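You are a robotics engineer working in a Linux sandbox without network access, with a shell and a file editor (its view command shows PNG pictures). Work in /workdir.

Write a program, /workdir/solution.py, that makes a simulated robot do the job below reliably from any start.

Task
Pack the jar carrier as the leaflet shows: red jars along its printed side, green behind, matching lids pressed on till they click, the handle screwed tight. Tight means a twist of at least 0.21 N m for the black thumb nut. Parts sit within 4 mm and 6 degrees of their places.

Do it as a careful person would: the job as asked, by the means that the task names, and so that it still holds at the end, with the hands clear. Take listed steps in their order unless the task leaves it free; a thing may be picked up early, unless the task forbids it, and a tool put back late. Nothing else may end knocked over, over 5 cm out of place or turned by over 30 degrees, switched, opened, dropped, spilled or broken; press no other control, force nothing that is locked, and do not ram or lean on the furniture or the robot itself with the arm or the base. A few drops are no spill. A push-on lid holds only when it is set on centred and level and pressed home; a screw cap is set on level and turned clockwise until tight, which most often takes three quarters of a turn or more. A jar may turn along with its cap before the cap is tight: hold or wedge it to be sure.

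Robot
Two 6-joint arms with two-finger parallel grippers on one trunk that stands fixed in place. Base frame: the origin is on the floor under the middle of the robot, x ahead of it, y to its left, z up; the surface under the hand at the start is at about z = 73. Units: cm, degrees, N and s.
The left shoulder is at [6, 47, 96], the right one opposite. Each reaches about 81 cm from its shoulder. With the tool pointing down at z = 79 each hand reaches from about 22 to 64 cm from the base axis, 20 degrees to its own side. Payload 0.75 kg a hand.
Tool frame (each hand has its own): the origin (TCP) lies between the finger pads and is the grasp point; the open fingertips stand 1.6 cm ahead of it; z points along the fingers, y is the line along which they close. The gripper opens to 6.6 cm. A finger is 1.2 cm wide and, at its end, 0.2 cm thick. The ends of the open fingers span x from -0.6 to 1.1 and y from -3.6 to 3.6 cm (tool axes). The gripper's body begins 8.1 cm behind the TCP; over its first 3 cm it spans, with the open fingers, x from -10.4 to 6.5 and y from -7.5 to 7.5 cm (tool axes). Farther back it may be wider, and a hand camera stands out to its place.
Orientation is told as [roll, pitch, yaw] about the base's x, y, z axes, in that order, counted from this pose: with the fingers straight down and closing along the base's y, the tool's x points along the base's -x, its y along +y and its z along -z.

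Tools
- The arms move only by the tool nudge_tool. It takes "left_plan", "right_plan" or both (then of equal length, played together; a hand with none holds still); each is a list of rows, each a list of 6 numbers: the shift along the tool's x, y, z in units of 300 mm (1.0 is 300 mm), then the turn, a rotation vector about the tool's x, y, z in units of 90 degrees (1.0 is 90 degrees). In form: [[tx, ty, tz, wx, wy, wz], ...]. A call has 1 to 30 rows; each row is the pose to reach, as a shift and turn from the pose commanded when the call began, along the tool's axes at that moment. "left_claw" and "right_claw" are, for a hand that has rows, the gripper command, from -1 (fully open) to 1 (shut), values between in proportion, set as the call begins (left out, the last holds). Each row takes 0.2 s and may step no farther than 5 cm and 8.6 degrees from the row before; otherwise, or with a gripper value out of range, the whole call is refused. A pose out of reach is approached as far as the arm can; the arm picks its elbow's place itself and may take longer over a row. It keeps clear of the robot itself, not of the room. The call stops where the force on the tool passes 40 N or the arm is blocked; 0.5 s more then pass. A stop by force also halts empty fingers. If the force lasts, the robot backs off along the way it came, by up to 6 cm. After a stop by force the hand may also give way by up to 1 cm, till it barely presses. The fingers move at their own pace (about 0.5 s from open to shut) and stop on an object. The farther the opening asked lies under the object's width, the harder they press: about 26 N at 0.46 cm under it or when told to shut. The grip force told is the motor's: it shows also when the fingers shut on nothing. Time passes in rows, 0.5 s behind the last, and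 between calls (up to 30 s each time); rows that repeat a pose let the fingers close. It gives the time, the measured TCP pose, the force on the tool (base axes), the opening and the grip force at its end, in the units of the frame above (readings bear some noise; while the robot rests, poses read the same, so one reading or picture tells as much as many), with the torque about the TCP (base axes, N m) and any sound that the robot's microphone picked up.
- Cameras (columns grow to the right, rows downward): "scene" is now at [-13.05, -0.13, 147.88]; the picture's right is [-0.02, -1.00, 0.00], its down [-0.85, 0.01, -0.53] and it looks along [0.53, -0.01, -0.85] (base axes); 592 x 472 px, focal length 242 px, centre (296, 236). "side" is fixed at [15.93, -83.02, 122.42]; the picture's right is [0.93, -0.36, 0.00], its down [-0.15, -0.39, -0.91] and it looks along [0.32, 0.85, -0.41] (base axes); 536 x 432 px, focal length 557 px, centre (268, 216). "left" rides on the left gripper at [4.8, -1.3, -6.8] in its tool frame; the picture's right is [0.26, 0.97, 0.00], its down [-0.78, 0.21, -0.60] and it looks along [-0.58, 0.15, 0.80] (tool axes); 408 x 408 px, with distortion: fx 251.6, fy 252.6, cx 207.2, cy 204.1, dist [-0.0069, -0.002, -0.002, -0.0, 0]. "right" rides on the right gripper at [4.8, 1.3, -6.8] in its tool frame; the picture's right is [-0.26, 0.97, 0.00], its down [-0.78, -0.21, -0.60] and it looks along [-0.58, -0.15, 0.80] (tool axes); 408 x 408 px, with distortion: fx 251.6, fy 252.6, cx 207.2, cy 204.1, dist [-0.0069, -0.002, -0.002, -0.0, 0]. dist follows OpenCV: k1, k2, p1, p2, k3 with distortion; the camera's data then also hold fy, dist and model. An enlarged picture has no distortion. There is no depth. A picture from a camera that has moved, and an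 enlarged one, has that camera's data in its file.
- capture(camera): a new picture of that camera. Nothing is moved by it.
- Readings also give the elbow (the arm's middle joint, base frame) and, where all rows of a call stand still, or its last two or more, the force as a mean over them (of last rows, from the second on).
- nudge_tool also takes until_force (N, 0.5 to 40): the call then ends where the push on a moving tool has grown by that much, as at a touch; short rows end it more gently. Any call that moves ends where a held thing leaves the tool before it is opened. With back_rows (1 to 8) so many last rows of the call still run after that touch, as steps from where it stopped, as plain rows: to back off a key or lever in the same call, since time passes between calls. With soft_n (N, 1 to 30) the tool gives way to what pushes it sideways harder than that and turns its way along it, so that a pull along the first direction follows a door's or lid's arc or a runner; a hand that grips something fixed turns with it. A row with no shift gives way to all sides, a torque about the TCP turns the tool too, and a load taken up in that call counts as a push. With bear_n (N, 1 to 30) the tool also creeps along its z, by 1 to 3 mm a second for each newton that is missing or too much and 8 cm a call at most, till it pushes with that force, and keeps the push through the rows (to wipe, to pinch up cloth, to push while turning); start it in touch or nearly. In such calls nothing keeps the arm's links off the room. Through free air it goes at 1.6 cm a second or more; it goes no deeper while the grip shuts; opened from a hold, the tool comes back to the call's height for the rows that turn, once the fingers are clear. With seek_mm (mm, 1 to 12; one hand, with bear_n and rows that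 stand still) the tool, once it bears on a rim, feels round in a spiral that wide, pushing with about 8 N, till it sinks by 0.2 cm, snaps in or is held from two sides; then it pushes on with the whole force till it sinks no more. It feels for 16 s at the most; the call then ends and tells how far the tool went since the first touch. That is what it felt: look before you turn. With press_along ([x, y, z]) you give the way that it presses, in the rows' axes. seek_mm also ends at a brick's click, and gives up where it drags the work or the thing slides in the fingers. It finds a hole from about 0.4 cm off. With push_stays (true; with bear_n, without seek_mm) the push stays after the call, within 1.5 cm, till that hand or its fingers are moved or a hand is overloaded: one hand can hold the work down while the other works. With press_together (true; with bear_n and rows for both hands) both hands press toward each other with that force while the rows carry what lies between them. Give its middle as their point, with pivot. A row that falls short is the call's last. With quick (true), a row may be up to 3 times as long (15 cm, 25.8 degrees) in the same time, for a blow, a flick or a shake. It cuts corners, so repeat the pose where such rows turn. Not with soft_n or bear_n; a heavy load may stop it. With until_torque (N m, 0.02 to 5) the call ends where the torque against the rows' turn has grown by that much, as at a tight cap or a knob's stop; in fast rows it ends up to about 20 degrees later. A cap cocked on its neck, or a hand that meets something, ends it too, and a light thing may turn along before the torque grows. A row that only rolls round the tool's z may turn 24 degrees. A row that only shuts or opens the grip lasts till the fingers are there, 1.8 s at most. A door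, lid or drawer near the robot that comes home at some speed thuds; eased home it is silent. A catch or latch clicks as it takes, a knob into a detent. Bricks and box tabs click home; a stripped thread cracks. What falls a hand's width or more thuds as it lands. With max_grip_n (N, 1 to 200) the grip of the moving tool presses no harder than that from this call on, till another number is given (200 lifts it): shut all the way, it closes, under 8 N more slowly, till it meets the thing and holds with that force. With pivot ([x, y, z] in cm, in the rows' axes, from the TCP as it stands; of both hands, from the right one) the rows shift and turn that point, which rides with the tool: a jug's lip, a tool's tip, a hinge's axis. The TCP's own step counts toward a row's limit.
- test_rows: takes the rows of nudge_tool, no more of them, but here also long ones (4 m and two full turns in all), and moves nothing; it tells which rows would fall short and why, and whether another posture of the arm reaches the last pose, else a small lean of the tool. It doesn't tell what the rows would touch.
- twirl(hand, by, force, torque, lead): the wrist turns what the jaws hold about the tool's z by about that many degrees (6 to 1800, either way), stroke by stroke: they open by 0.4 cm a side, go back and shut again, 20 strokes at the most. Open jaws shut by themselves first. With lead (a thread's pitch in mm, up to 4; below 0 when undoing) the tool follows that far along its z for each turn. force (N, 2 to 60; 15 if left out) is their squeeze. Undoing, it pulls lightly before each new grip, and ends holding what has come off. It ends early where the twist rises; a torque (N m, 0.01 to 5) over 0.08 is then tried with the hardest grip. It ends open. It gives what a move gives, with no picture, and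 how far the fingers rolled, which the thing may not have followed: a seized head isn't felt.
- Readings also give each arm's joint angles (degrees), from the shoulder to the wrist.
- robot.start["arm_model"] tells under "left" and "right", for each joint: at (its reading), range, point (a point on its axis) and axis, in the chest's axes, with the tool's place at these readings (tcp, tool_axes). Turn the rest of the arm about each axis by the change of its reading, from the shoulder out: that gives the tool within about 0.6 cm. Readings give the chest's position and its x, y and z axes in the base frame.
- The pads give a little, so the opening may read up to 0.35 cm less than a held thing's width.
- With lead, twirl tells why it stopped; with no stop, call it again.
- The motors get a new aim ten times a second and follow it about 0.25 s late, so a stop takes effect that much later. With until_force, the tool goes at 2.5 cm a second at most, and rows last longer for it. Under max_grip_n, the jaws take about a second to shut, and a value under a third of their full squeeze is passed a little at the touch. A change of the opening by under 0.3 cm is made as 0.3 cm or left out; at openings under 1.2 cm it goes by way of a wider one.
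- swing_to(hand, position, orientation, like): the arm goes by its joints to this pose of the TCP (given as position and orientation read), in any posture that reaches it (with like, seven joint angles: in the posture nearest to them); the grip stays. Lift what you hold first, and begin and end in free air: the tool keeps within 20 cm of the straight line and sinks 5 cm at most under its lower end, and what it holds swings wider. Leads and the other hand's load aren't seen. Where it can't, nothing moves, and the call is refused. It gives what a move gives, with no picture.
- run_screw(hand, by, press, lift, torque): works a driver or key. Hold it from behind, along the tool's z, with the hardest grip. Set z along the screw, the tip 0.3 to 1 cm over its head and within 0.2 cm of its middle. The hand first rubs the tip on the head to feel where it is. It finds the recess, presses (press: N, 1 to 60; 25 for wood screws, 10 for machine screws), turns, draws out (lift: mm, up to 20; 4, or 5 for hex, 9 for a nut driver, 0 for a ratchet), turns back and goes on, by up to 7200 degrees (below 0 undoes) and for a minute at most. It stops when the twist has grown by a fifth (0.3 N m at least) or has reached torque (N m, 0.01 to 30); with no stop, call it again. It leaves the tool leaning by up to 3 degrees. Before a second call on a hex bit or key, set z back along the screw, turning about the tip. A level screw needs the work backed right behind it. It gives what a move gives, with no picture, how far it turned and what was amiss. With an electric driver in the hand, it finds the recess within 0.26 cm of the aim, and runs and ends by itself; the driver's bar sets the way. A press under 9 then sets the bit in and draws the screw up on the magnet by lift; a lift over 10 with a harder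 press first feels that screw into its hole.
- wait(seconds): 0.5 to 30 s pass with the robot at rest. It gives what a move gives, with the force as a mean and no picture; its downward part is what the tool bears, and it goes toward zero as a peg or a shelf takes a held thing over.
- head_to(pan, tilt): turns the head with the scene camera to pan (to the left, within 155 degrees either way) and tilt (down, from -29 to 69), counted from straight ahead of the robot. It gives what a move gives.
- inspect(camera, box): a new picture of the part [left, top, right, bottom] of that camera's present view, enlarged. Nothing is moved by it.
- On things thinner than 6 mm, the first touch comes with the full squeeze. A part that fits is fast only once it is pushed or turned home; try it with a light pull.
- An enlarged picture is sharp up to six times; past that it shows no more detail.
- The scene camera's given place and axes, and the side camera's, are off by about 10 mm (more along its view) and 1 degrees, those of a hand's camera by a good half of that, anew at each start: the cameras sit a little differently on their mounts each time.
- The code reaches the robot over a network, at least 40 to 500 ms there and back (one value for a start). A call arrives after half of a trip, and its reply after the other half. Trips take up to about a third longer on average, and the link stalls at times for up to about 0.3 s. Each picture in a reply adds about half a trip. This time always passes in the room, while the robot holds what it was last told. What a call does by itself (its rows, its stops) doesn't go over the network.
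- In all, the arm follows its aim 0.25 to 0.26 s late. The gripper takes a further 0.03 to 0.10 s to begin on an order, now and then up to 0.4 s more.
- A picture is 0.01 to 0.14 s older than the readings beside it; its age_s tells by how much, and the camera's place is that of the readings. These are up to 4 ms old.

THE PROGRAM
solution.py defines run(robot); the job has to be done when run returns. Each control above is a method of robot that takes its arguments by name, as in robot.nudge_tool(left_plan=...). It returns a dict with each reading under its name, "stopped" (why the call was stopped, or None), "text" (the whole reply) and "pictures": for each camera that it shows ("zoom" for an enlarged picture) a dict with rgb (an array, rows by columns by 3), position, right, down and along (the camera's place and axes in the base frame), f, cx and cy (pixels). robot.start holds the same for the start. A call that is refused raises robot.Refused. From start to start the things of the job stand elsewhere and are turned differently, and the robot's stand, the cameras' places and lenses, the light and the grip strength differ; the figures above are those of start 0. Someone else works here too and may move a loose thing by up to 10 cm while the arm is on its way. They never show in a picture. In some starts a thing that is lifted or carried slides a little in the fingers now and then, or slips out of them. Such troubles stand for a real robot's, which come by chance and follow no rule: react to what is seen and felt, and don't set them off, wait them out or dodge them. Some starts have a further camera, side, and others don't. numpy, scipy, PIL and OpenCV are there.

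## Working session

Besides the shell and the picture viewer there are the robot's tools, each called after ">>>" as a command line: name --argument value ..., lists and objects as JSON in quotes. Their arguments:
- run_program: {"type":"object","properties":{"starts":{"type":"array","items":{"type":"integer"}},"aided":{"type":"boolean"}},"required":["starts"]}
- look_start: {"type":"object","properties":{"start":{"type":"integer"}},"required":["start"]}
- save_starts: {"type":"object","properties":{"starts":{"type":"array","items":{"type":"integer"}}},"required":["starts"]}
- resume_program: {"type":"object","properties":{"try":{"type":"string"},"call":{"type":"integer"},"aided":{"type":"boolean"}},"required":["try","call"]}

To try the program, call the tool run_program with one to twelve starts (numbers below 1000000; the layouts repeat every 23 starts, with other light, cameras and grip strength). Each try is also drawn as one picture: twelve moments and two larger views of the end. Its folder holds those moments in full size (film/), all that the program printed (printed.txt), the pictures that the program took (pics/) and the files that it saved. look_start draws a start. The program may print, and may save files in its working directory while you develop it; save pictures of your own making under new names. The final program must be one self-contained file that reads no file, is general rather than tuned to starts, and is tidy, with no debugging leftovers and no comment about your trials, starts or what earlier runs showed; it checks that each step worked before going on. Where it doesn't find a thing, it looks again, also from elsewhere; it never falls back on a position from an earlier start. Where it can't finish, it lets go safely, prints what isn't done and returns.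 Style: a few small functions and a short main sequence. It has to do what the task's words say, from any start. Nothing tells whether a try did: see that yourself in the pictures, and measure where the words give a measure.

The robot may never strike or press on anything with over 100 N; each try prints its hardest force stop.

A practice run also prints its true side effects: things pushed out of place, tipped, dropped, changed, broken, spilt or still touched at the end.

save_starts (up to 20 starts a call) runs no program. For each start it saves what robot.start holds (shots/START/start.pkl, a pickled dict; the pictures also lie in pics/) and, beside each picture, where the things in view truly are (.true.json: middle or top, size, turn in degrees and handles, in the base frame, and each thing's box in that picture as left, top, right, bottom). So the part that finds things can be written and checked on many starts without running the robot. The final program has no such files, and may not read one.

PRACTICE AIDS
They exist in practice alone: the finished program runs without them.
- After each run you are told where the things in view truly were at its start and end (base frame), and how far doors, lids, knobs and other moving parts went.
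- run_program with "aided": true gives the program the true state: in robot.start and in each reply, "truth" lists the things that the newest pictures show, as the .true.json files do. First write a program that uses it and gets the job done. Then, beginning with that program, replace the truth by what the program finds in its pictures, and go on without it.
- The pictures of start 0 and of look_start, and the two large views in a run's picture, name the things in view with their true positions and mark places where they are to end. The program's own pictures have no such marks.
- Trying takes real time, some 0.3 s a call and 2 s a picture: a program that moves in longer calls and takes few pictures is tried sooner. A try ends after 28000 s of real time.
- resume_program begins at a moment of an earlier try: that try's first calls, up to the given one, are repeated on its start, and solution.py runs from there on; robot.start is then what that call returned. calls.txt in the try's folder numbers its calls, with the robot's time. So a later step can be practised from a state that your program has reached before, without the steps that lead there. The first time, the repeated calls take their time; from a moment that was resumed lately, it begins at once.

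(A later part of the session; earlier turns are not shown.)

```bash
cd /workdir; cat src/a_geometry.py src/b_shapes.py
```

```text
"""Packs the jar carrier as its leaflet shows. Lengths are in cm, angles in degrees."""
import contextlib
import functools
import itertools
from collections import namedtuple

import cv2
import numpy as np
from scipy.spatial import ConvexHull
from scipy.spatial.transform import Rotation

TABLE = 73.0
SIDE = {"left": 1, "right": -1}
OTHER = {"left": "right", "right": "left"}
inv = np.linalg.inv
norm = np.linalg.norm


# ---------------------------------------------------------------- frames

def frame(position=(0, 0, 0), rotation=np.eye(3)):
    pose = np.eye(4)
    pose[:3, 3], pose[:3, :3] = position, rotation
    return pose


def shift(x=0.0, y=0.0, z=0.0):
    return frame((x, y, z))


def turn(axis, angle):
    i, j = {"x": (1, 2), "y": (2, 0), "z": (0, 1)}[axis]
    c, s = np.cos(np.radians(angle)), np.sin(np.radians(angle))
    pose = np.eye(4)
    pose[[i, i, j, j], [i, j, i, j]] = c, -s, s, c
    return pose


def standing(x, y, yaw=0.0, z=TABLE):
    return shift(x, y, z) @ turn("z", yaw)


def yaw_of(pose):
    return np.degrees(np.arctan2(pose[1, 0], pose[0, 0]))


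def tilt_of(pose):
    return np.degrees(np.arccos(np.clip(pose[2, 2], -1, 1)))


def twist(vector):
    """The pose for a shift and a rotation vector in radians."""
    return frame(vector[:3], cv2.Rodrigues(np.asarray(vector[3:], float))[0])


def untwist(pose):
    return np.r_[pose[:3, 3], Rotation.from_matrix(pose[:3, :3]).as_rotvec()]


def adjoint(pose):
    """Carries a small twist from the axes of `pose` into those of its parent."""
    rotation, matrix = pose[:3, :3], np.zeros((6, 6))
    matrix[:3, :3] = matrix[3:, 3:] = rotation
    matrix[:3, 3:] = np.cross(pose[:3, 3], rotation.T).T
    return matrix


def apply(pose, points):
    """Moves points by one pose, or by each of a stack of poses."""
    moved = np.asarray(points) @ np.swapaxes(pose[..., :3, :3], -1, -2)
    return moved + (pose[:3, 3] if pose.ndim == 2 else pose[..., None, :3, 3])


def spread(cm, degrees):
    """The covariance of a small twist with these deviations along and about the axes."""
    return np.diag(np.r_[np.broadcast_to(cm, 3), np.radians(np.broadcast_to(degrees, 3))] ** 2)


# ---------------------------------------------------------------- arm kinematics

UPPER_ARM, FOREARM, WRIST = 30.594, 30.0, 20.0
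JOINT_AXES = "zyyxyx"
LINKS = (0, UPPER_ARM, FOREARM, 0, 0, WRIST)
DOWN = turn("y", 180)


def shoulder(hand):
    return np.array([6.0, 47.0 * SIDE[hand], 96.0])


def tool_at(position, orientation):
    return frame(position, Rotation.from_euler("xyz", orientation, degrees=True).as_matrix()) @ DOWN


def joint_frames(hand, joints):
    """The frame of each joint, and last that of the tool."""
    pose, frames = frame(shoulder(hand)), []
    for axis, angle, link in zip(JOINT_AXES, joints, LINKS):
        frames.append(pose @ turn(axis, angle))
        pose = frames[-1] @ shift(link)
    return frames + [pose @ turn("y", 90)]


def wrist_reach(hand, tool):
    """From the shoulder to the wrist's centre, for one tool pose or a stack of them."""
    return tool[..., :3, 3] - WRIST * tool[..., :3, 2] - shoulder(hand)


def joints_for(hand, tool):
    wrist = wrist_reach(hand, tool)
    length = norm(wrist)
    elbow = np.arccos(np.clip((length ** 2 - UPPER_ARM ** 2 - FOREARM ** 2) / (2 * UPPER_ARM * FOREARM), -1, 1))
    lift = np.arcsin(wrist[2] / length) + np.arctan2(FOREARM * np.sin(elbow), UPPER_ARM + FOREARM * np.cos(elbow))
    arm = np.degrees([np.arctan2(wrist[1], wrist[0]), -lift, elbow])
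    rest = turn("y", -arm[1] - arm[2]) @ turn("z", -arm[0]) @ tool @ turn("y", -90)
    return np.r_[arm, Rotation.from_matrix(rest[:3, :3]).as_euler("XYX", degrees=True)]


# ---------------------------------------------------------------- shapes

def ring(radius, z, count, x=0.0, y=0.0):
    """Points round a level circle, each with its tangent."""
    angle = np.arange(count) * 2 * np.pi / count
    c, s = np.cos(angle), np.sin(angle)
    return np.c_[x + radius * c, y + radius * s, z + 0 * c, -s, c, 0 * c]


def line(start, end, step=0.5):
    """Points along a straight edge, each with its tangent."""
    start, along = np.array(start, float), np.subtract(end, start)
    count = max(2, int(norm(along) / step))
    share = (np.arange(count)[:, None] + 0.5) / count
    return np.c_[start + share * along, np.tile(along / norm(along), (count, 1))]


class Solid:
    """A convex solid. A round one keeps its axis and radius as `tube`."""

    def __init__(self, corners, edges=None, tube=None):
        self.corners, self.edges, self.tube = np.array(corners, float), edges, tube
        self.planes = np.unique(ConvexHull(self.corners).equations.round(5), axis=0)
        self.low, self.high = self.corners.min(0), self.corners.max(0)

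    def gaps(self, points):
        """How far the points are from this solid and from the room under it."""
        radius = self.tube[1] if self.tube else 0.0
        aside = np.maximum(self.low + radius - points, points - self.high + radius)[:, :2].clip(0)
        return np.hypot((norm(aside, axis=1) - radius).clip(0), (points[:, 2] - self.high[2]).clip(0))

    def distances(self, points):
        """How far the points are outside the solid, at the least."""
        return (points @ self.planes[:, :3].T + self.planes[:, 3]).max(-1)

    def hides(self, eye, points):
        height = points @ self.planes[:, :3].T + self.planes[:, 3] + 0.02
        rate = (eye - points) @ self.planes[:, :3].T
        cut = -height / np.where(np.abs(rate) < 1e-9, 1e-9, rate)
        return np.where(rate < -1e-9, cut, 0).max(1).clip(0) < np.where(rate >= -1e-9, cut, 1).min(1).clip(None, 1)


def block(x, y, z):
    corners = np.array(list(itertools.product(x, y, z)), float)
    pairs = [(i, i | bit) for i in range(8) for bit in (1, 2, 4) if not i & bit]
    return Solid(corners, np.vstack([line(corners[i], corners[j]) for i, j in pairs]))


def rod(radius, z, y=0.0, rims=None):
    corners = np.vstack([ring(radius, level, 16, y=y)[:, :3] for level in z])
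    edges = [ring(radius, level, int(12 + 12 * radius), y=y) for level in (z if rims is None else rims)]
    return Solid(corners, np.vstack([np.zeros((0, 6))] + edges), (y, radius, *z))


def skin(corners, step):
    """Points about a step apart all over the convex hull of these corners."""
    points = []
    for triangle in corners[ConvexHull(corners).simplices]:
        count = int(2 * norm(triangle - np.roll(triangle, 1, 0), axis=1).max() / step) + 1
        shares = [(i, j, count - i - j) for i in range(count + 1) for j in range(count + 1 - i)]
        points.append(np.array(shares) @ triangle / count)
    points = np.vstack([corners] + points)
    return points[np.unique(np.floor(points / step), axis=0, return_index=True)[1]]


class Shape:
    """Solids, the edges that they show, and spots on top where their paint is tested."""

    def __init__(self, solids, paint, spots, marks=()):
        self.solids, self.paint, self.spots = solids, paint, np.array(spots, float)[:, :3]
        self.corners = np.vstack([solid.corners for solid in solids])
        self.height = self.corners[:, 2].max()
        self.round = all(solid.tube for solid in solids)
        edges = [s.edges if s.tube else s.edges[self.creased(s.edges)] for s in solids]
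        self.edges = np.vstack(edges + list(marks))
        self.skin = np.vstack([self.corners] + [skin(solid.corners, 0.8) for solid in solids])
        self.radius = norm(self.corners[:, :2], axis=1).max()

    def rims(self):
        """The edges of blocks that lie on the whole's convex hull, each with the normals of its two faces,
        ordered so that the edge's normal in a picture points outward when the first one faces the camera."""
        hull, rims = ConvexHull(self.corners).equations, []
        for solid in (solid for solid in self.solids if not solid.tube):
            for edge in solid.edges[self.creased(solid.edges)]:
                if (hull[:, :3] @ edge[:3] + hull[:, 3]).max() > -0.01:
                    first, second = solid.planes[np.abs(solid.planes @ np.r_[edge[:3], 1]) < 1e-3, :3]
                    rims.append(np.r_[edge[:3], np.cross(first, second), first, second])
        return np.array(rims)

    def creased(self, edges):
        """False where two blocks meet flush."""
        probes = np.array(list(itertools.product((-0.03, 0.03), repeat=3)))
        filled = sum(np.any([s.distances(edges[:, :3] + probe) < 0 for s in self.solids], 0) for probe in probes)
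        return filled % 4 != 0

    def outline(self, eye):
        """The edges, with the flanks of round parts as they lie when seen from `eye`."""
        edges = [self.edges]
        for y, radius, low, high in (solid.tube for solid in self.solids if solid.tube):
            toward = np.arctan2(eye[1] - y, eye[0])
            half = np.arccos(radius / max(np.hypot(eye[0], eye[1] - y), radius))
            for angle in (toward - half, toward + half) if half > 0.2 else ():
                u, v = radius * np.cos(angle), y + radius * np.sin(angle)
                edges.append(line((u, v, low), (u, v, high), 0.35))
        return np.vstack(edges)


FLOOR, WALL_TOP, POST_TOP, STUD_TOP, STUD_Y, STUD_RADIUS = 0.8, 4.5, 11.8, 15.0, 10.55, 0.38
STUD_AXES = np.array([(0, y, z) for y in (-STUD_Y, STUD_Y) for z in np.arange(STUD_TOP - STUD_RADIUS, WALL_TOP, -0.8)])
CELL_X, CELL_Y, DIVIDER_HEIGHT, JAR_TOP, LID_SEAT, HANDLE_TOP = 3.3, 6.6, 3.6, 6.8, 5.6, POST_TOP + 1.6


def carrier_shape():
    solids = [block((-7.15, 7.15), (-11.45, 11.45), (0, FLOOR))]
    for s in (-1, 1):
        solids += [block((6.35 * s, 7.15 * s), (-11.45, 11.45), (FLOOR, WALL_TOP)),
                   block((-6.35, 6.35), (9.65 * s, 11.45 * s), (FLOOR, WALL_TOP)),
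                   block((-1.1, 1.1), (9.86 * s, 11.45 * s), (WALL_TOP, POST_TOP)),
                   rod(STUD_RADIUS, (POST_TOP, STUD_TOP), y=STUD_Y * s, rims=())]
    return Shape(solids, "wood", [(x, y, 2) for x in (-6, 0, 6) for y in (-10.5, -5, 0, 5, 10.5)])


def divider_shape(half, notches, notch_z):
    marks = [line((x, y + side, notch_z[0]), (x, y + side, notch_z[1]), 0.3)
             for x in (-0.25, 0.25) for y in notches for side in (-0.3, 0.3)]
    spots = [(0, y, z) for y in np.linspace(1 - half, half - 1, 6) for z in (2.2, 3.2)]
    return Shape([block((-0.25, 0.25), (-half, half), (0, DIVIDER_HEIGHT))], "wood", spots, marks)


RACK_SLOTS = (-3.5, 0.0, 3.5)
SHAPES = {
    "carrier": carrier_shape(),
    "long divider": divider_shape(9.55, (-CELL_X, CELL_X), (1.8, 3.0)),
    "short divider": divider_shape(6.25, (0,), (0.6, 1.8)),
    "rack": Shape([block((-4.75, 4.75), (-5, 5), (0, 1.4))], "wood",
                  [(x, y, 1.4) for x in (-4, -1.7, 1.7, 4) for y in (-4, 0, 4)]),
    "handle": Shape([block((-1.1, 1.1), (-12, 12), (0, 1.6))], "wood", line((0, -12, 1.3), (0, 12, 1.3), 2),
                    [ring(0.47, 1.6, 14, y=y) for y in (-STUD_Y, STUD_Y)]),
    "jar": Shape([rod(2.5, (0.25, 5.55), rims=(0.25, 1.48, 5.06)), rod(2.21, (5.55, 6.6), rims=()),
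                  rod(2.03, (6.6, JAR_TOP), rims=(JAR_TOP,))], "pale", ring(1.4, JAR_TOP, 8)),
    "lid": Shape([rod(2.6, (0, 1.4))], "bright", ring(1.8, 1.4, 8)),
    "nut": Shape([rod(1.47, (0.6, 1.8)), rod(0.9, (0, 0.6), rims=(0,))], "black", ring(0.9, 1.8, 8),
                 [ring(0.36, 1.8, 10)]),
}
RACKED = [(kind, shift(x, 0, 0.6)) for kind, x in zip(("short divider", "short divider", "long divider"), RACK_SLOTS)]
LABEL = np.vstack([ring(2.5, z, 20)[:, :3] for z in (1.8, 2.5, 3.3, 4.7)])


def filled_rack(dividers):
    """The rack as one shape with the (kind, place) pairs that stand in it."""
    blocks = [block(*(np.sort(apply(place, SHAPES[kind].corners), 0)[[0, -1]].T)) for kind, place in dividers]
    spots = [apply(place, SHAPES[kind].spots[1::2]) for kind, place in dividers] or [SHAPES["rack"].spots]
    return Shape(SHAPES["rack"].solids + blocks, "wood", np.vstack(spots))


TIP, PAD_X = 1.6, 0.15
FINGER = np.array([(0.634, 0, TIP), (0.634, 0.217, TIP), (-0.333, 0.217, TIP), (-0.333, 0, TIP),
                   (2.45, 0.544, -4), (1.768, 2.638, -4), (-1.768, 2.638, -4), (-2.319, 0.544, -4)])


def finger_corners(width, side):
    return (FINGER + (0, width / 2, 0)) * (1, side, 1)


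def box_corners(x, y, z):
    return np.array(list(itertools.product(x, y, z)), float)


def gripper_hulls(hand, width):
    """The corners of the gripper's convex parts in the tool's frame, the two fingers first."""
    camera_y = -1.3 * SIDE[hand]
    return [finger_corners(width, -1), finger_corners(width, 1),
            box_corners((-2.6, 2.8), (-width / 2 - 2.7, -width / 2 - 0.5), (-8.1, -4)),
            box_corners((-2.6, 2.8), (width / 2 + 0.5, width / 2 + 2.7), (-8.1, -4)),
            box_corners((-2.3, 2.3), (-7.6, 7.6), (-11.5, -8.1)),
            box_corners((-3.8, 3.8), (-4, 4), (-11.5, -8.1)),
            box_corners((3.8, 6.6), (camera_y - 1.1, camera_y + 1.1), (-9.4, -6.6)),
            box_corners((-10.5, -2.5), (-2.4, 2.4), (-14, -8.5)),
            box_corners((-3.3, 3.3), (-3.3, 3.3), (-23, -11.5))]


LINK_HULL = box_corners((-4, 33), (-3.7, 3.7), (-3.7, 5))
```

```bash
cd /workdir; cat src/c_vision.py
```

```text
# ---------------------------------------------------------------- what is believed about poses

class Belief:
    """One Gaussian over the small pose errors of all cameras, joints and things."""

    def __init__(self):
        self.mean, self.cov = np.zeros(0), np.zeros((0, 0))

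    def new_slot(self):
        self.mean, self.cov = np.pad(self.mean, (0, 6)), np.pad(self.cov, (0, 6))
        return slice(len(self.mean) - 6, len(self.mean))


class Node:
    """A frame that lies at `base` in its parent's frame, give or take an error that is estimated."""

    def __init__(self, belief, parent, base, doubt):
        self.belief, self.slot = belief, belief.new_slot()
        self.attach(parent, base, doubt)

    def attach(self, parent, base, doubt):
        self.parent, self.base = parent, base
        self.fade(0.0, doubt)

    def put(self, pose, doubt, parent=None):
        self.attach(parent, pose if parent is None else inv(parent.pose) @ pose, doubt)

    def fade(self, keep, doubt):
        """Keeps only that share of what is known of the error, and adds fresh doubt."""
        self.belief.mean[self.slot] *= keep
        self.belief.cov[self.slot] *= keep
        self.belief.cov[:, self.slot] *= keep
        self.belief.cov[self.slot, self.slot] += doubt

    @property
    def local(self):
        return self.base @ twist(self.belief.mean[self.slot])

    @property
    def pose(self):
        return self.local if self.parent is None else self.parent.pose @ self.local

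    def chain(self):
        return [self] if self.parent is None else self.parent.chain() + [self]

    def jacobian(self):
        matrix, pose = np.zeros((6, len(self.belief.mean))), np.eye(4)
        for node in self.chain():
            pose = pose @ node.local
            matrix[:, node.slot] = adjoint(pose)
        return matrix

    def relative_jacobian(self, other):
        """How the errors move this node against the other one, in this node's axes."""
        return adjoint(inv(self.pose)) @ (self.jacobian() - other.jacobian())


IN_HAND = spread((0.25, 0.06, 0.25), (0.8, 4, 0.8))


class Thing(Node):
    """A part of the job. `holder` is the hand that holds it, if one does, and `packed` tells that it went home."""

    def __init__(self, belief, kind):
        super().__init__(belief, None, np.eye(4), np.zeros((6, 6)))
        self.kind, self.shape = kind, SHAPES[kind]
        self.redness, self.lost, self.packed, self.holder = 0.0, False, False, None

    @property
    def colour(self):
        return "" if self.kind not in ("jar", "lid") else "red" if self.redness > 0 else "green"

    @property
    def missing(self):
        return self.lost or isinstance(self.parent, Thing) and self.parent.missing

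    def __repr__(self):
        return f"{self.colour} {self.kind}".strip()

    def play(self):
        """How the thing may shift unseen, in the fingers or on what it stands on."""
        if self.holder:
            carry = adjoint(inv(self.local))
            return carry @ IN_HAND @ carry.T
        return on_table(0.25, 0 if self.shape.round else 1.2)

    def loosen(self):
        self.fade(1.0, self.play() / 9)

    def hold(self, hand, local):
        self.holder, self.base = hand, local
        self.attach(hand.tool, local, np.zeros((6, 6)))
        self.fade(0.0, self.play() / 4)

    def set_down(self, parent):
        """Takes the thing to be standing level where it is let go."""
        pose, self.holder = self.pose, None
        self.put(standing(*pose[:2, 3], yaw_of(pose), pose[2, 3] if parent else TABLE), self.play(), parent)
        if parent:
            self.fade(1.0, spread((0, 0, 0.15), (1, 1, 0)))


def on_table(cm, degrees):
    return spread((cm, cm, 0.01), (0.02, 0.02, degrees))


# ---------------------------------------------------------------- pictures

def ramp(value, low, high):
    return np.clip((value - low) / (high - low), 0, 1)


def thinned(rows, count):
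    return rows[np.linspace(0, len(rows) - 1, min(count, len(rows))).astype(int)]


def camera_pose(picture):
    axes = np.array([picture["right"], picture["down"], picture["along"]]).T
    return frame(picture["position"], Rotation.from_matrix(axes).as_matrix())


class View:
    """An undistorted picture. `free` is false where the robot or the picture's border is in the way."""

    def __init__(self, picture, camera):
        self.camera, self.f, self.rgb = camera, picture["f"], picture["rgb"]
        self.centre = np.array([picture["cx"], picture["cy"]]) - 0.5
        if "dist" in picture:
            lens, ideal = (np.array([[self.f, 0, self.centre[0]], [0, fy, self.centre[1]], [0, 0, 1]])
                           for fy in (picture["fy"], self.f))
            maps = cv2.initUndistortRectifyMap(lens, np.array(picture["dist"]), None, ideal,
                                               self.rgb.shape[1::-1], cv2.CV_32FC1)
            self.rgb = cv2.remap(self.rgb, *maps, cv2.INTER_CUBIC, borderMode=cv2.BORDER_REPLICATE)
        self.image = np.log(cv2.GaussianBlur(self.rgb.astype(np.float32), (0, 0), 0.6) + 25)
        self.free = np.pad(np.ones(np.subtract(self.rgb.shape[:2], 8), bool), 4)
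        self.ridges, self.paints = None, None

    def pixels(self, seen):
        """Projects points that are given in the camera's frame."""
        return self.f * seen[..., :2] / np.maximum(seen[..., 2:], 0.01) + self.centre

    def project(self, points):
        return self.pixels(apply(inv(self.camera.pose), points))

    def at(self, layer, pixels):
        index = np.rint(pixels).astype(int)
        return layer[index[..., 1].clip(0, layer.shape[0] - 1), index[..., 0].clip(0, layer.shape[1] - 1)]

    def cover(self, hulls, margin):
        """A mask of the convex hulls of these sets of corners, widened by so many cm."""
        mask = np.zeros(self.free.shape, np.uint8)
        for seen in (apply(inv(self.camera.pose), corners) for corners in hulls):
            if seen[:, 2].min() > 1:
                outline = cv2.convexHull(self.pixels(seen).astype(np.int32))
                cv2.fillConvexPoly(mask, outline, 1)
                cv2.polylines(mask, [outline], True, 1, int(2 * margin * self.f / seen[:, 2].max()) + 1)
        return mask > 0

    def trace(self, relative, edges):
        """Edge points in the camera's frame, and the edges' normals in the picture."""
        seen = apply(relative, edges[:, :3])
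        along = edges[:, 3:6] @ np.swapaxes(relative[..., :3, :3], -1, -2)
        tangent = along[..., :2] * seen[..., 2:] - seen[..., :2] * along[..., 2:]
        return seen, tangent[..., ::-1] * (-1, 1) / (norm(tangent, axis=-1, keepdims=True) + 1e-9)

    def nearest_edges(self, pixels, normals, window):
        """How far along each normal the picture shows an edge, and how clearly (0 to 1)."""
        across, along = np.arange(-window - 1.5, window + 1.51, 0.5), np.linspace(-2.5, 2.5, 5)
        strip = (pixels[:, None, None] + normals[:, None, None] * across[:, None, None]
                 + (normals[:, ::-1] * (1, -1))[:, None, None] * along[:, None]).astype(np.float32)
        profile = cv2.remap(self.image, strip.reshape(len(pixels), -1, 2), None, cv2.INTER_LINEAR,
                            borderMode=cv2.BORDER_REPLICATE).reshape(len(pixels), len(across), 5, 3).mean(2)
        slope = norm(profile[:, 2:] - profile[:, :-2], axis=2)
        before, here, after, across = slope[:, :-2], slope[:, 1:-1], slope[:, 2:], across[2:-2]
        peak = (here >= before) & (here > after) & (here > 0.025)
        merit = peak * np.minimum(here, 0.25) * np.exp(-0.85 * (across / window) ** 2)
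        best = np.arange(len(pixels)), merit.argmax(1)
        fraction = (before - after)[best] / np.minimum((before - 2 * here + after)[best], -1e-6)
        return across[best[1]] + 0.25 * fraction.clip(-1, 1), peak[best] * np.minimum(here[best] / 0.08, 1)

    def edge_scores(self, relatives, edges, count=120):
        """How well the edges meet the picture's, for each of many poses in the camera's frame."""
        if self.ridges is None:
            dx, dy = (cv2.Sobel(self.image, cv2.CV_32F, *order) / 8 for order in ((1, 0), (0, 1)))
            total = np.sqrt((dx ** 2 + dy ** 2).sum(2)) + 1e-4
            slopes = (norm(dx * np.cos(a) + dy * np.sin(a), axis=2) for a in np.arange(12) * np.pi / 12)
            layers = ((np.tanh(slope / 0.1) * (slope / total) ** 8).astype(np.float32) for slope in slopes)
            self.ridges = np.dstack([(cv2.GaussianBlur(layer, (0, 0), 2) - cv2.GaussianBlur(layer, (0, 0), 6))
                                     * self.free for layer in layers])
        edges, scores = thinned(edges, count), []
        for chunk in np.array_split(relatives, len(relatives) // 1500 + 1):
            seen, normals = self.trace(chunk, edges)
            index = np.rint(self.pixels(seen)).astype(int).clip(0, np.subtract(self.free.shape[::-1], 1))
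            slant = np.rint(np.arctan2(normals[..., 1], normals[..., 0]) * 12 / np.pi).astype(int) % 12
            scores.append(self.ridges[index[..., 1], index[..., 0], slant].mean(1))
        return np.concatenate(scores)

    def learn_paints(self, bare):
        """Grades every pixel by its colour against the table's, which shows at the pixels `bare`."""
        light = np.log(cv2.GaussianBlur(self.rgb.astype(np.float32), (0, 0), 0.8) + 6)
        red, green, blue = np.moveaxis(light - np.median(self.at(light, bare), axis=0), 2, 0)
        warmth, tint = red - blue, red - green - 0.6 * (green - blue)
        paints = {"red": ramp(red - green, 0.3, 0.5), "warmth": warmth.clip(-0.45, 0.6),
                  "green": ramp(green - red, 0.35, 0.55) * ramp(green - blue, -0.3, -0.15)}
        grey = ramp(-warmth, 0.05, 0.18) * (1 - paints["green"])
        paints.update(bright=paints["red"] + paints["green"], pale=grey * ramp(green, -0.15, 0.15),
                      black=grey * ramp(-green, -0.1, 0.15))
        paints["table"] = (ramp(-np.abs(tint), -0.16, -0.11) * ramp(-np.abs(warmth), -0.6, -0.5)
                           * (1 - ramp(-warmth, 0.1, 0.2) * ramp(green, 0.2, 0.35)))
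        self.paints = paints

    def warm_rims(self, relatives, edges, gap):
        """For each pose, the share of the outline that is warmer in hue inside than outside."""
        warmth, scores = cv2.GaussianBlur(self.paints["warmth"], (0, 0), gap / 2), []
        for chunk in np.array_split(relatives, len(relatives) // 2000 + 1):
            seen, normals = self.trace(chunk, edges)
            facing = [(edges[:, k:k + 3] @ np.swapaxes(chunk[:, :3, :3], 1, 2) * seen).sum(2) < 0 for k in (6, 9)]
            outward = facing[0].astype(int) - facing[1]
            pixels, step = self.pixels(seen), gap * normals * outward[..., None]
            rise = ramp(self.at(warmth, pixels - step) - self.at(warmth, pixels + step), 0.02, 0.09)
            scores.append((rise * self.at(self.free, pixels)).sum(1) / np.abs(outward).sum(1).clip(1))
        return np.concatenate(scores)


class Sight:
    """Edges of one body that a view should show, and how well it does."""

    def __init__(self, view, node, edges, share=1.0):
        self.view, self.node, self.edges, self.share, self.support = view, node, edges, share, 0.0

    def measure(self, pose, window):
        """The normal equations for a small twist of the body, in its own axes."""
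        relative = inv(self.view.camera.pose) @ pose
        seen, normals = self.view.trace(relative, self.edges)
        offsets, clearness = self.view.nearest_edges(self.view.pixels(seen), normals, window)
        self.support = np.mean(np.minimum(2 * clearness, 1) * (np.abs(offsets) < 1.0))
        scale = self.view.f / seen[:, 2:]
        pull = np.c_[normals, -(normals * seen[:, :2]).sum(1) / seen[:, 2]] * scale @ relative[:3, :3]
        rows = np.c_[pull, np.cross(self.edges[:, :3], pull)]
        weighted = rows * (0.8 * clearness / (1 + (offsets / (0.3 * window)) ** 2))[:, None]
        return weighted.T @ rows, weighted.T @ offsets

    def refine(self, pose, doubt, windows=(5, 4, 3, 2, 2)):
        """Fits this body alone, with the camera as it is believed to be."""
        error = np.zeros(6)
        for window in windows:
            matrix, vector = self.measure(pose @ twist(error), window)
            error = np.linalg.solve(np.eye(6) + doubt @ matrix, doubt @ (vector + matrix @ error))
        self.measure(pose @ twist(error), 2)
        return pose @ twist(error)


MODEL_DOUBT = spread(0.015, 0.1)


def fit_sights(belief, sights, prior, windows):
    """Moves the belief's mean to fit all sights at once. Gives the covariance that results."""
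    size = len(prior)
    for window in windows:
        total, pull = np.zeros((size, size)), np.zeros(size)
        for sight in sights:
            matrix, vector = sight.measure(sight.node.pose, window)
            moves = sight.node.relative_jacobian(sight.view.camera)
            soften = moves.T @ inv(np.eye(6) + matrix @ MODEL_DOUBT)
            total += soften @ matrix @ moves
            pull += soften @ vector
        cov = np.linalg.solve(np.eye(size) + belief.cov @ total, belief.cov)
        belief.mean = prior + cov @ (pull + total @ (belief.mean - prior))
    return (cov + cov.T) / 2


def steer(node, other, change):
    """Changes the belief's mean as little as may be, so that `node` makes this twist against `other`."""
    moves = node.relative_jacobian(other)
    gain = node.belief.cov @ moves.T
    node.belief.mean = node.belief.mean + gain @ np.linalg.solve(moves @ gain + spread(0.02, 0.02), change)


def steps(reach, step):
    count = int(reach / step + 0.5)
    return np.arange(-count, count + 1) * step


def twists_from(vectors):
    poses = np.tile(np.eye(4), (len(vectors), 1, 1))
    poses[:, :3, 3], poses[:, :3, :3] = vectors[:, :3], Rotation.from_rotvec(vectors[:, 3:]).as_matrix()
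    return poses


def twists(*axes):
    """The poses for all combinations of values along and about the six axes (cm, degrees)."""
    grid = np.stack(np.meshgrid(*axes, indexing="ij"), -1).reshape(-1, 6)
    return twists_from(np.c_[grid[:, :3], np.radians(grid[:, 3:])])
```

```bash
cd /workdir; cat src/d_world.py
```

```text
# ---------------------------------------------------------------- the things on the table

COUNTS = {"carrier": 1, "jar": 6, "lid": 6, "rack": 1, "long divider": 1, "short divider": 2, "handle": 1, "nut": 2}
LEAST_MERIT = {"carrier": 0.45, "jar": 0.45, "lid": 0.75, "handle": 0.7, "rack": 0.45, "nut": 0.72}
SLACK = spread(0.08, 0.18)
SCENE_DOUBT = spread((1.2, 1.2, 1.8), 1.0)
GROUND = np.array([[(x, y, TABLE) for y in range(-56, 57)] for x in range(24, 86)], float)
BARE_GUESS = np.array([(x, y, TABLE) for x in range(36, 68) for y in range(-34, 35)], float)


def lasting(before, after):
    """The share of an arm's slack that stays as it is when the tool goes from one pose to another."""
    moved = untwist(inv(before) @ after)
    return np.exp(-norm(moved[:3]) / 25 - norm(moved[3:]) / 1.5)


class Hand:
    """What is believed about one arm: its joints, its tool and its camera."""

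    def __init__(self, belief, name, start):
        self.name, self.joints, parent = name, [], None
        for degrees in (1.0, 0.6, 0.6, 2.3, 1.6, 2.8):
            parent = Node(belief, parent, np.eye(4), np.zeros((6, 6)))
            about = [degrees if axis == JOINT_AXES[len(self.joints)] else 0.05 for axis in "xyz"]
            parent.fade(0.0, spread(0.04, about))
            self.joints.append(parent)
        self.tool = Node(belief, parent, shift(WRIST) @ turn("y", 90), SLACK)
        self.read = tool_at(start[name + "_position"], start[name + "_orientation"])
        mount = inv(self.read) @ camera_pose(start["pictures"][name])
        self.camera = Node(belief, self.tool, mount, spread((0.45, 0.45, 0.7), 0.5))
        self.take(start)

    def take(self, reply):
        self.width = reply[self.name + "_gripper_width"]
        self.follow(tool_at(reply[self.name + "_position"], reply[self.name + "_orientation"]))

    def follow(self, read):
        """Moves the believed arm to where the motors read the tool."""
        keep = lasting(self.read, read)
        self.tool.fade(keep, (1 - keep ** 2) * SLACK)
        self.read, self.angles = read, joints_for(self.name, read)
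        for node, axis, angle, link in zip(self.joints, JOINT_AXES, self.angles, (0,) + LINKS):
            node.base = (frame(shoulder(self.name)) if node.parent is None else shift(link)) @ turn(axis, angle)

    def view(self, picture):
        self.follow(camera_pose(picture) @ inv(self.camera.base))
        return View(picture, self.camera)

    def angles_for(self, pose):
        """What the joints will read when the tool truly has this pose."""
        mean, angles = self.tool.belief.mean, joints_for(self.name, pose)
        errors = [twist(mean[node.slot]) for node in self.joints]
        tool = self.tool.base @ twist(lasting(self.tool.pose, pose) * mean[self.tool.slot])
        for _ in range(3):
            true = frame(shoulder(self.name))
            for error, axis, angle, link in zip(errors, JOINT_AXES, angles, (0,) + LINKS):
                true = true @ shift(link) @ turn(axis, angle) @ error
            angles = joints_for(self.name, pose @ inv(true @ tool) @ joint_frames(self.name, angles)[-1])
        return angles

    def hulls(self, camera):
        """The parts of this arm that may stand in a camera's way."""
        hulls = [apply(self.tool.pose, corners) for corners in gripper_hulls(self.name, self.width)]
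        return hulls[:4] if camera is self.camera else hulls + [apply(j.pose, LINK_HULL) for j in self.joints[1:3]]

    def calibrate_mount(self, view):
        """Finds where the camera sits on the gripper from the outline of the empty fingers."""
        edges = []
        for corners in (finger_corners(self.width, side) for side in (-1, 1)):
            edges += [line(corners[i], corners[i] + 0.7 * (corners[i + 4] - corners[i]), 0.15) for i in (1, 3)]
            edges.append(line(corners[0], corners[3], 0.15)[1:-1])
        edges = np.vstack(edges)
        shifts = twists(steps(1.6, 0.08), steps(1.6, 0.08), steps(2.4, 0.24), 0, 0, 0)
        best = shifts[view.edge_scores(inv(self.camera.local @ shifts), edges, 70).argmax()]
        belief, prior = self.camera.belief, self.camera.belief.mean.copy()
        belief.mean[self.camera.slot] += untwist(best)
        sight = Sight(view, self.tool, edges[view.at(view.free, view.project(apply(self.tool.pose, edges[:, :3])))])
        cov = fit_sights(belief, [sight], prior, (8, 6, 4, 3, 2, 2, 1.5))
        belief.mean, belief.cov = (belief.mean, cov) if sight.support > 0.7 else (prior, belief.cov)
        return sight.support > 0.7


class World:
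    """Finds the things in pictures and keeps track of them."""

    def __init__(self, start):
        self.belief, self.things = Belief(), []
        self.scene = Node(self.belief, None, camera_pose(start["pictures"]["scene"]), SCENE_DOUBT)
        self.hands = {name: Hand(self.belief, name, start) for name in SIDE}

    def known(self, kind=None):
        return [thing for thing in self.things if not thing.missing and kind in (None, thing.kind)]

    @property
    def carrier(self):
        return next(thing for thing in self.things if thing.kind == "carrier")

    def mask_robot(self, view):
        for hand in self.hands.values():
            view.free &= ~view.cover(hand.hulls(view.camera), 0.15 if view.camera is hand.camera else 0.5)

    def explained(self, view, but=None, margin=0.2):
        """A mask of the pixels that known things account for."""
        return view.cover([apply(pose, solid.corners) for shape, pose in self.bodies(but) for solid in shape.solids],
                          margin)

    def paints(self, view):
        if view.paints is None:
            bare = view.project(BARE_GUESS)
            clear = view.at(view.free & ~self.explained(view), bare)
            view.learn_paints(bare[clear] if clear.sum() > 10 else np.argwhere(view.free)[::50, ::-1])
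        return view.paints

    def paint(self, view, name, points):
        return view.at(self.paints(view)[name], view.project(points))

    def visible(self, view, points, others):
        """Which of these points the camera sees past the (shape, pose) pairs."""
        camera = view.camera.pose
        seen = apply(inv(camera), points)
        shown = view.at(view.free, view.pixels(seen)) & (seen[:, 2] > 2) & (points[:, 2] > TABLE - 0.1)
        for shape, pose in others:
            local, eye = apply(inv(pose), points[shown]), apply(inv(pose), camera[:3, 3])
            rays = (local - eye) / norm(local - eye, axis=1, keepdims=True)
            if shown.any() and norm(np.cross(rays, eye), axis=1).min() < norm(shape.corners, axis=1).max():
                shown[shown] = ~np.any([solid.hides(eye, local) for solid in shape.solids], 0)
        return shown

    def bodies(self, but=None):
        return [(thing.shape, thing.pose) for thing in self.known() if thing is not but]

    def sight(self, view, node, shape, pose, others):
        """The edges that the view should show of a shape at this pose, or None if they are too few."""
        edges = shape.outline(apply(inv(pose), view.camera.pose[:3, 3]))
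        shown = self.visible(view, apply(pose, edges[:, :3]), others + [(shape, pose)])
        return Sight(view, node, edges[shown], shown.mean()) if shown.sum() >= 14 else None

    def sights(self, view):
        bodies = dict(zip(self.known(), self.bodies()))
        sights = (self.sight(view, thing, *body, [b for t, b in bodies.items() if t is not thing])
                  for thing, body in bodies.items())
        return [sight for sight in sights if sight]

    def aim(self, view):
        """Searches a hand camera's pose, where that is too uncertain for edges to be matched at once."""
        sights = [s for s in self.sights(view) if not s.node.holder] if view.camera is not self.scene else []
        if not sights:
            return False
        camera, moves = view.camera.pose, view.camera.relative_jacobian(self.carrier)
        edges = np.vstack([np.c_[apply(s.node.pose, s.edges[:, :3]), s.edges[:, 3:] @ s.node.pose[:3, :3].T]
                           for s in sights])
        points, doubt = thinned(edges[:, :3], 50), moves @ self.belief.cov @ moves.T + spread(0.01, 0.01)
        flow = [view.pixels(apply(inv(camera @ twist(1e-4 * axis)), points)) - view.project(points) for axis in np.eye(6)]
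        flow = np.reshape(flow, (6, -1)) / 1e-4
        stiffness = flow @ flow.T / len(points)
        blur = np.sqrt(np.trace(stiffness @ doubt))
        if blur < 1.5:
            return False
        random, best = np.random.default_rng(0), np.zeros((1, 6))
        for pixels, count in ((np.inf, int(min(12000, 500 * blur))), (5, 3000), (3, 2000), (2, 1500), (1, 1000)):
            scatter = 1.5 * inv(inv(doubt) + 6 * stiffness / pixels ** 2)
            tries = np.resize(best, (count, 6)) + random.multivariate_normal(np.zeros(6), scatter, count)
            tries = np.vstack([best, tries])
            best = tries[np.argsort(-view.edge_scores(inv(camera @ twists_from(tries)), edges, 300))[:int(count / 60)]]
        steer(view.camera, self.carrier, best[0])
        return True

    def fit(self, views):
        """Fits the belief's mean to these views. Gives the sights, and the share of their edges that are met."""
        prior = self.belief.mean.copy()
        if any([self.aim(view) for view in views]):
            fit_sights(self.belief, [s for view in views for s in self.sights(view)], prior, (5, 4))
        sights = [s for view in views for s in self.sights(view)]
        fit_sights(self.belief, sights, prior, (5, 4, 3, 2))
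        return sights, sum(s.support * len(s.edges) for s in sights) / max(1, sum(len(s.edges) for s in sights))

    def update(self, views):
        """Takes in what these views show. Gives the support for each thing that they should show well."""
        belief, tries, tool = self.belief, [], views[0].camera.parent
        prior, cov = belief.mean.copy(), belief.cov.copy()
        for extra in (0, 1, 9) if tool else (0,):
            belief.mean, belief.cov = prior.copy(), cov.copy()
            if extra:
                tool.fade(1.0, extra * spread(0.3, 0.7))
            sights, met = self.fit(views)
            tries.append((met - 0.03 * extra ** 0.5, sights, belief.mean, belief.cov))
            if met > 0.72:
                break
        met, sights, belief.mean, belief.cov = max(tries, key=lambda attempt: attempt[0])
        good = [s for s in sights if s.support > 0.5 and met > 0.45]
        belief.cov = fit_sights(belief, good, prior, (2, 2))
        support = {}
        for sight in sights:
            if sight in good:
                self.note_colour(sight.view, sight.node)
            if sight.share > 0.2:
                support[sight.node] = max(support.get(sight.node, 0), sight.support)
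        return support

    def note_colour(self, view, thing):
        if thing.kind in ("jar", "lid"):
            points = apply(thing.pose, LABEL if thing.kind == "jar" else thing.shape.spots)
            points = points[self.visible(view, points, self.bodies())]
            thing.redness += np.sum(self.paint(view, "red", points) - self.paint(view, "green", points))

    def overlaps(self, shape, poses, but):
        """Which of these poses put the shape where a known thing is."""
        spots = apply(poses, shape.spots)[..., :2]
        taken = np.zeros(len(poses), bool)
        for other, pose in self.bodies(but):
            if other is not SHAPES["rack"] or shape.round:
                planes = ConvexHull(apply(pose, other.corners)[:, :2]).equations
                taken |= ((spots @ planes[:, :2].T + planes[:, 2]).max(-1) < 0.1).any(1)
        return taken

    def best_fits(self, view, shape, poses, edges, doubt, apart, tries, thing=None):
        """The best fits, as (support, pose), of a shape among these poses, tried so many cm apart."""
        poses = poses[np.argsort(-view.edge_scores(inv(view.camera.pose) @ poses, edges))[:3000]]
        fits, others = [], self.bodies(thing)
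        while len(poses) and tries:
            sight = self.sight(view, None, shape, poses[0], others)
            if sight and sight.share > 0.12:
                pose = sight.refine(poses[0], doubt)
                fits.append((sight.support, pose))
            ends = apply(poses, shape.corners[[0, -1]])
            poses, tries = poses[norm(ends - ends[0], axis=2).max(1) > apart], tries - 1
        return sorted(fits, key=lambda fit: -fit[0])

    def refind(self, views, thing):
        """Searches near the believed pose of a thing that fits poorly. Tells whether it found a better one."""
        sights = [self.sight(view, thing, thing.shape, thing.pose, self.bodies(thing)) for view in views]
        sight = max(filter(None, sights), key=lambda s: len(s.edges) * s.view.f ** 0.5, default=None)
        if sight is None:
            return False
        sight.measure(thing.pose, 2)
        if thing.holder:
            tool = thing.holder.tool.pose
            poses = tool @ twists(steps(1.5, 0.15), 0, steps(2.0, 0.15), 0, steps(36, 2), 0) @ thing.local
        else:
            yaws = 0 if thing.shape.round else steps(6, 1)
            poses = thing.pose @ twists(steps(1.8, 0.15), steps(1.8, 0.15), 0, 0, 0, yaws)
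        fits = self.best_fits(sight.view, thing.shape, poses, sight.edges, thing.play(), 0.45, 6, thing)
        if not fits or fits[0][0] < max(sight.support + 0.08, 0.55):
            return False
        thing.put(fits[0][1], thing.play() * (1 if thing.parent else 25), thing.parent)
        return True

    def track(self, views, things):
        """Updates the belief, and searches again for those of the things that fit poorly."""
        support = self.update(views)
        moved = [thing for thing in things if support.get(thing, 1) < 0.75 and self.refind(views, thing)]
        return self.update(views) if moved else support

    def likely_poses(self, view, shape):
        """Poses all over the table where the shape's paint shows and no known thing stands."""
        step, paints = 0.35 if shape.round else 0.9, self.paints(view)
        scale = view.f / norm(view.camera.pose[:3, 3] - (50, 0, TABLE))
        grid = twists(np.arange(28, 80, step), np.arange(-48, 48, step), TABLE, 0, 0, 0)
        pixels = view.project(grid[:, :3, 3])
        grid = grid[view.at(view.free, pixels) & (view.at(cv2.blur(paints["table"], (int(9 * scale),) * 2), pixels) > 0.1)]
        if shape.round:
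            poses = grid[self.paint(view, shape.paint, apply(grid, shape.spots)).mean(1) > 0.6]
            if shape is SHAPES["jar"]:
                label = view.project(apply(poses, LABEL[LABEL[:, 0] < -1]))
                poses = poses[view.at(np.maximum(paints["bright"], self.explained(view)), label).mean(1) > 0.15]
            return poses[~self.overlaps(shape, poses, None)]
        rims, to_camera = shape.rims(), inv(view.camera.pose)
        grid = grid[~self.overlaps(SHAPES["nut"], grid, None)]
        poses = np.vstack([grid @ turn("z", yaw) for yaw in np.arange(-90, 90, 5)])
        poses = poses[np.argsort(-view.warm_rims(to_camera @ poses, thinned(rims, 40), 0.7 * scale))[:2000]]
        poses = poses[~self.overlaps(shape, poses, None)][:300]
        poses = (poses[:, None] @ twists((-0.3, 0, 0.3), (-0.3, 0, 0.3), 0, 0, 0, (-1.7, 0, 1.7))).reshape(-1, 4, 4)
        return poses[np.argsort(-view.warm_rims(to_camera @ poses, thinned(rims, 100), 0.3 * scale))[:1500]]

    def stands_out(self, view, shape, pose):
        """From 0 to 1: whether the shape there covers pixels of its own and has bare table around it."""
        hulls, unexplained = [apply(pose, solid.corners) for solid in shape.solids], ~self.explained(view)
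        body = view.cover(hulls, 0) & view.free
        halo = view.cover(hulls, 1.0) & ~view.cover(hulls, 0.3) & view.free & unexplained
        if not body.any() or not halo.any():
            return 0.0
        merit = ramp(unexplained[body].mean(), 0.15, 0.4) * ramp(self.paints(view)["table"][halo].mean(), 0, 0.4)
        if shape.round:
            return merit
        return merit * ramp(view.warm_rims(inv(view.camera.pose) @ pose[None], shape.rims(), 2.5)[0], 0.2, 0.7)

    def labelled(self, view, pose):
        """From 0 to 1: whether a jar at this pose would show a label's colours."""
        points = apply(pose, LABEL)
        points = points[self.visible(view, points, self.bodies() + [(SHAPES["jar"], pose)])]
        return ramp(self.paint(view, "bright", points).mean(), 0, 0.4) if len(points) > 2 else 0.7

    def merit(self, view, shape, support, pose):
        merit = support * self.stands_out(view, shape, pose)
        return merit * (0.5 + 0.5 * self.labelled(view, pose)) if shape is SHAPES["jar"] else merit

    def discover(self, views, kind, count, least):
        """Looks all over the table for things of a kind, and admits the likeliest till there are `count`."""
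        first = not any(thing.kind == kind for thing in self.things)
        racked = [(t.kind, t.local) for t in self.things if getattr(t.parent, "kind", "") == "rack" and not t.lost]
        shape, found = filled_rack(RACKED if first else racked) if kind == "rack" else SHAPES[kind], []
        doubt, apart = (on_table(0.5, 0), 2) if shape.round else (on_table(0.5, 3), 1)
        while len(self.known(kind)) < count:
            found = [fit for fit in found if not self.overlaps(shape, fit[-1][None], None)[0]]
            if max((self.merit(*fit) for fit in found), default=0) < min(least + 0.2, 0.9):
                found = [(view, shape, *fit) for view in views for fit in self.best_fits(
                    view, shape, self.likely_poses(view, shape), shape.edges, doubt, apart, 2 * count + 8)]
            merit, pose = max(((self.merit(*fit), fit[-1]) for fit in found), key=lambda m: m[0], default=(0, None))
            if merit < least:
                break
            thing = self.admit(kind, pose, on_table(20, 0 if shape.round else 30))
            for divider, place in RACKED if kind == "rack" and first else ():
                self.admit(divider, pose @ place, spread((0.05, 0.3, 0.01), (1, 0.05, 0.5)), thing)

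    def level_camera(self, halves):
        """Fits the scene camera's height and slant to the clearest round things."""
        for kind in ("jar", "lid"):
            self.discover(halves, kind, 4, 0.3)
        for _ in range(2):
            self.update(halves)
            self.scene.put(self.scene.pose, SCENE_DOUBT)
            for thing in self.known():
                thing.put(thing.pose, on_table(20, 0))
        for thing in self.known():
            thing.lost = True
        for view in halves:
            view.paints = None

    def survey(self, halves, whole, strict=1.0):
        """Finds whatever is missing in enlarged pictures of the table."""
        for kind, least in LEAST_MERIT.items():
            self.discover(halves if SHAPES[kind].round else [whole], kind, COUNTS[kind], least * strict)
        self.track(halves, self.known())

    def review(self, views):
        """Gives up the loose things that these views no longer show where they were."""
        for thing in self.known():
            thing.loosen()
        for thing, support in self.track(views, self.known()).items():
            if support < 0.6 and not thing.packed and thing.parent is None:
                thing.lost = True

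    def retrieve(self, views, thing, places):
        """Looks for a lost thing about each (parent, pose), and takes the first where it shows."""
        for parent, pose in places:
            thing.lost, thing.holder = False, None
            thing.put(pose, thing.play(), parent)
            if self.track(views, [thing]).get(thing, 0) > 0.7:
                return
        thing.lost = True

    def lacking(self):
        return [kind for kind, count in COUNTS.items() if len(self.known(kind)) < count]

    def map_ground(self, view):
        """Notes how deep each cm of the table's plane lies in bare table (above 0) or in something foreign."""
        bare = np.maximum(self.paints(view)["table"], self.explained(view, margin=0.5))
        bare = view.at(np.where(view.free, bare, 0.5).astype(np.float32), view.project(GROUND))
        inside = (cv2.blur(bare, (2, 2)) > 0.7).astype(np.uint8)
        self.ground = cv2.distanceTransform(inside, cv2.DIST_L2, 5) - cv2.distanceTransform(1 - inside, cv2.DIST_L2, 5)

    def find_front(self, view):
        """Finds the table's front edge, as the clearest line across the picture in front of all things."""
        nearest = min(apply(pose, shape.corners)[:, 0].min() for shape, pose in self.bodies())
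        xs, ys, lines = np.arange(25, max(nearest, 28), 0.25), np.arange(-30, 25, 0.5), []
        for slope in steps(0.12, 0.01):
            points = np.stack(np.broadcast_arrays(xs[:, None] + slope * ys, ys, TABLE), -1)
            shades = np.median(view.at(view.image, view.project(points)), 1)
            lines += [(norm(change), x, slope) for change, x in zip(shades[3:] - shades[:-3], xs)]
        _, x, slope = max(lines)
        self.front = min(x + 1.8, nearest), slope

    def inboard(self, points):
        """How far the points lie behind the table's front edge."""
        return points[..., 0] - self.front[0] - self.front[1] * points[..., 1]

    def ground_at(self, points):
        index = np.rint(points[..., :2] - GROUND[0, 0, :2]).astype(int).clip(0, np.subtract(GROUND.shape[:2], 1))
        return self.ground[index[..., 0], index[..., 1]]

    def admit(self, kind, pose, doubt, parent=None):
        lost = [thing for thing in self.things if thing.lost and thing.kind == kind]
        thing = lost[0] if lost else Thing(self.belief, kind)
        self.things += [] if lost else [thing]
        thing.put(pose, doubt, parent)
        thing.lost, thing.packed, thing.holder, thing.redness = False, False, None, 0.0
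        return thing
```

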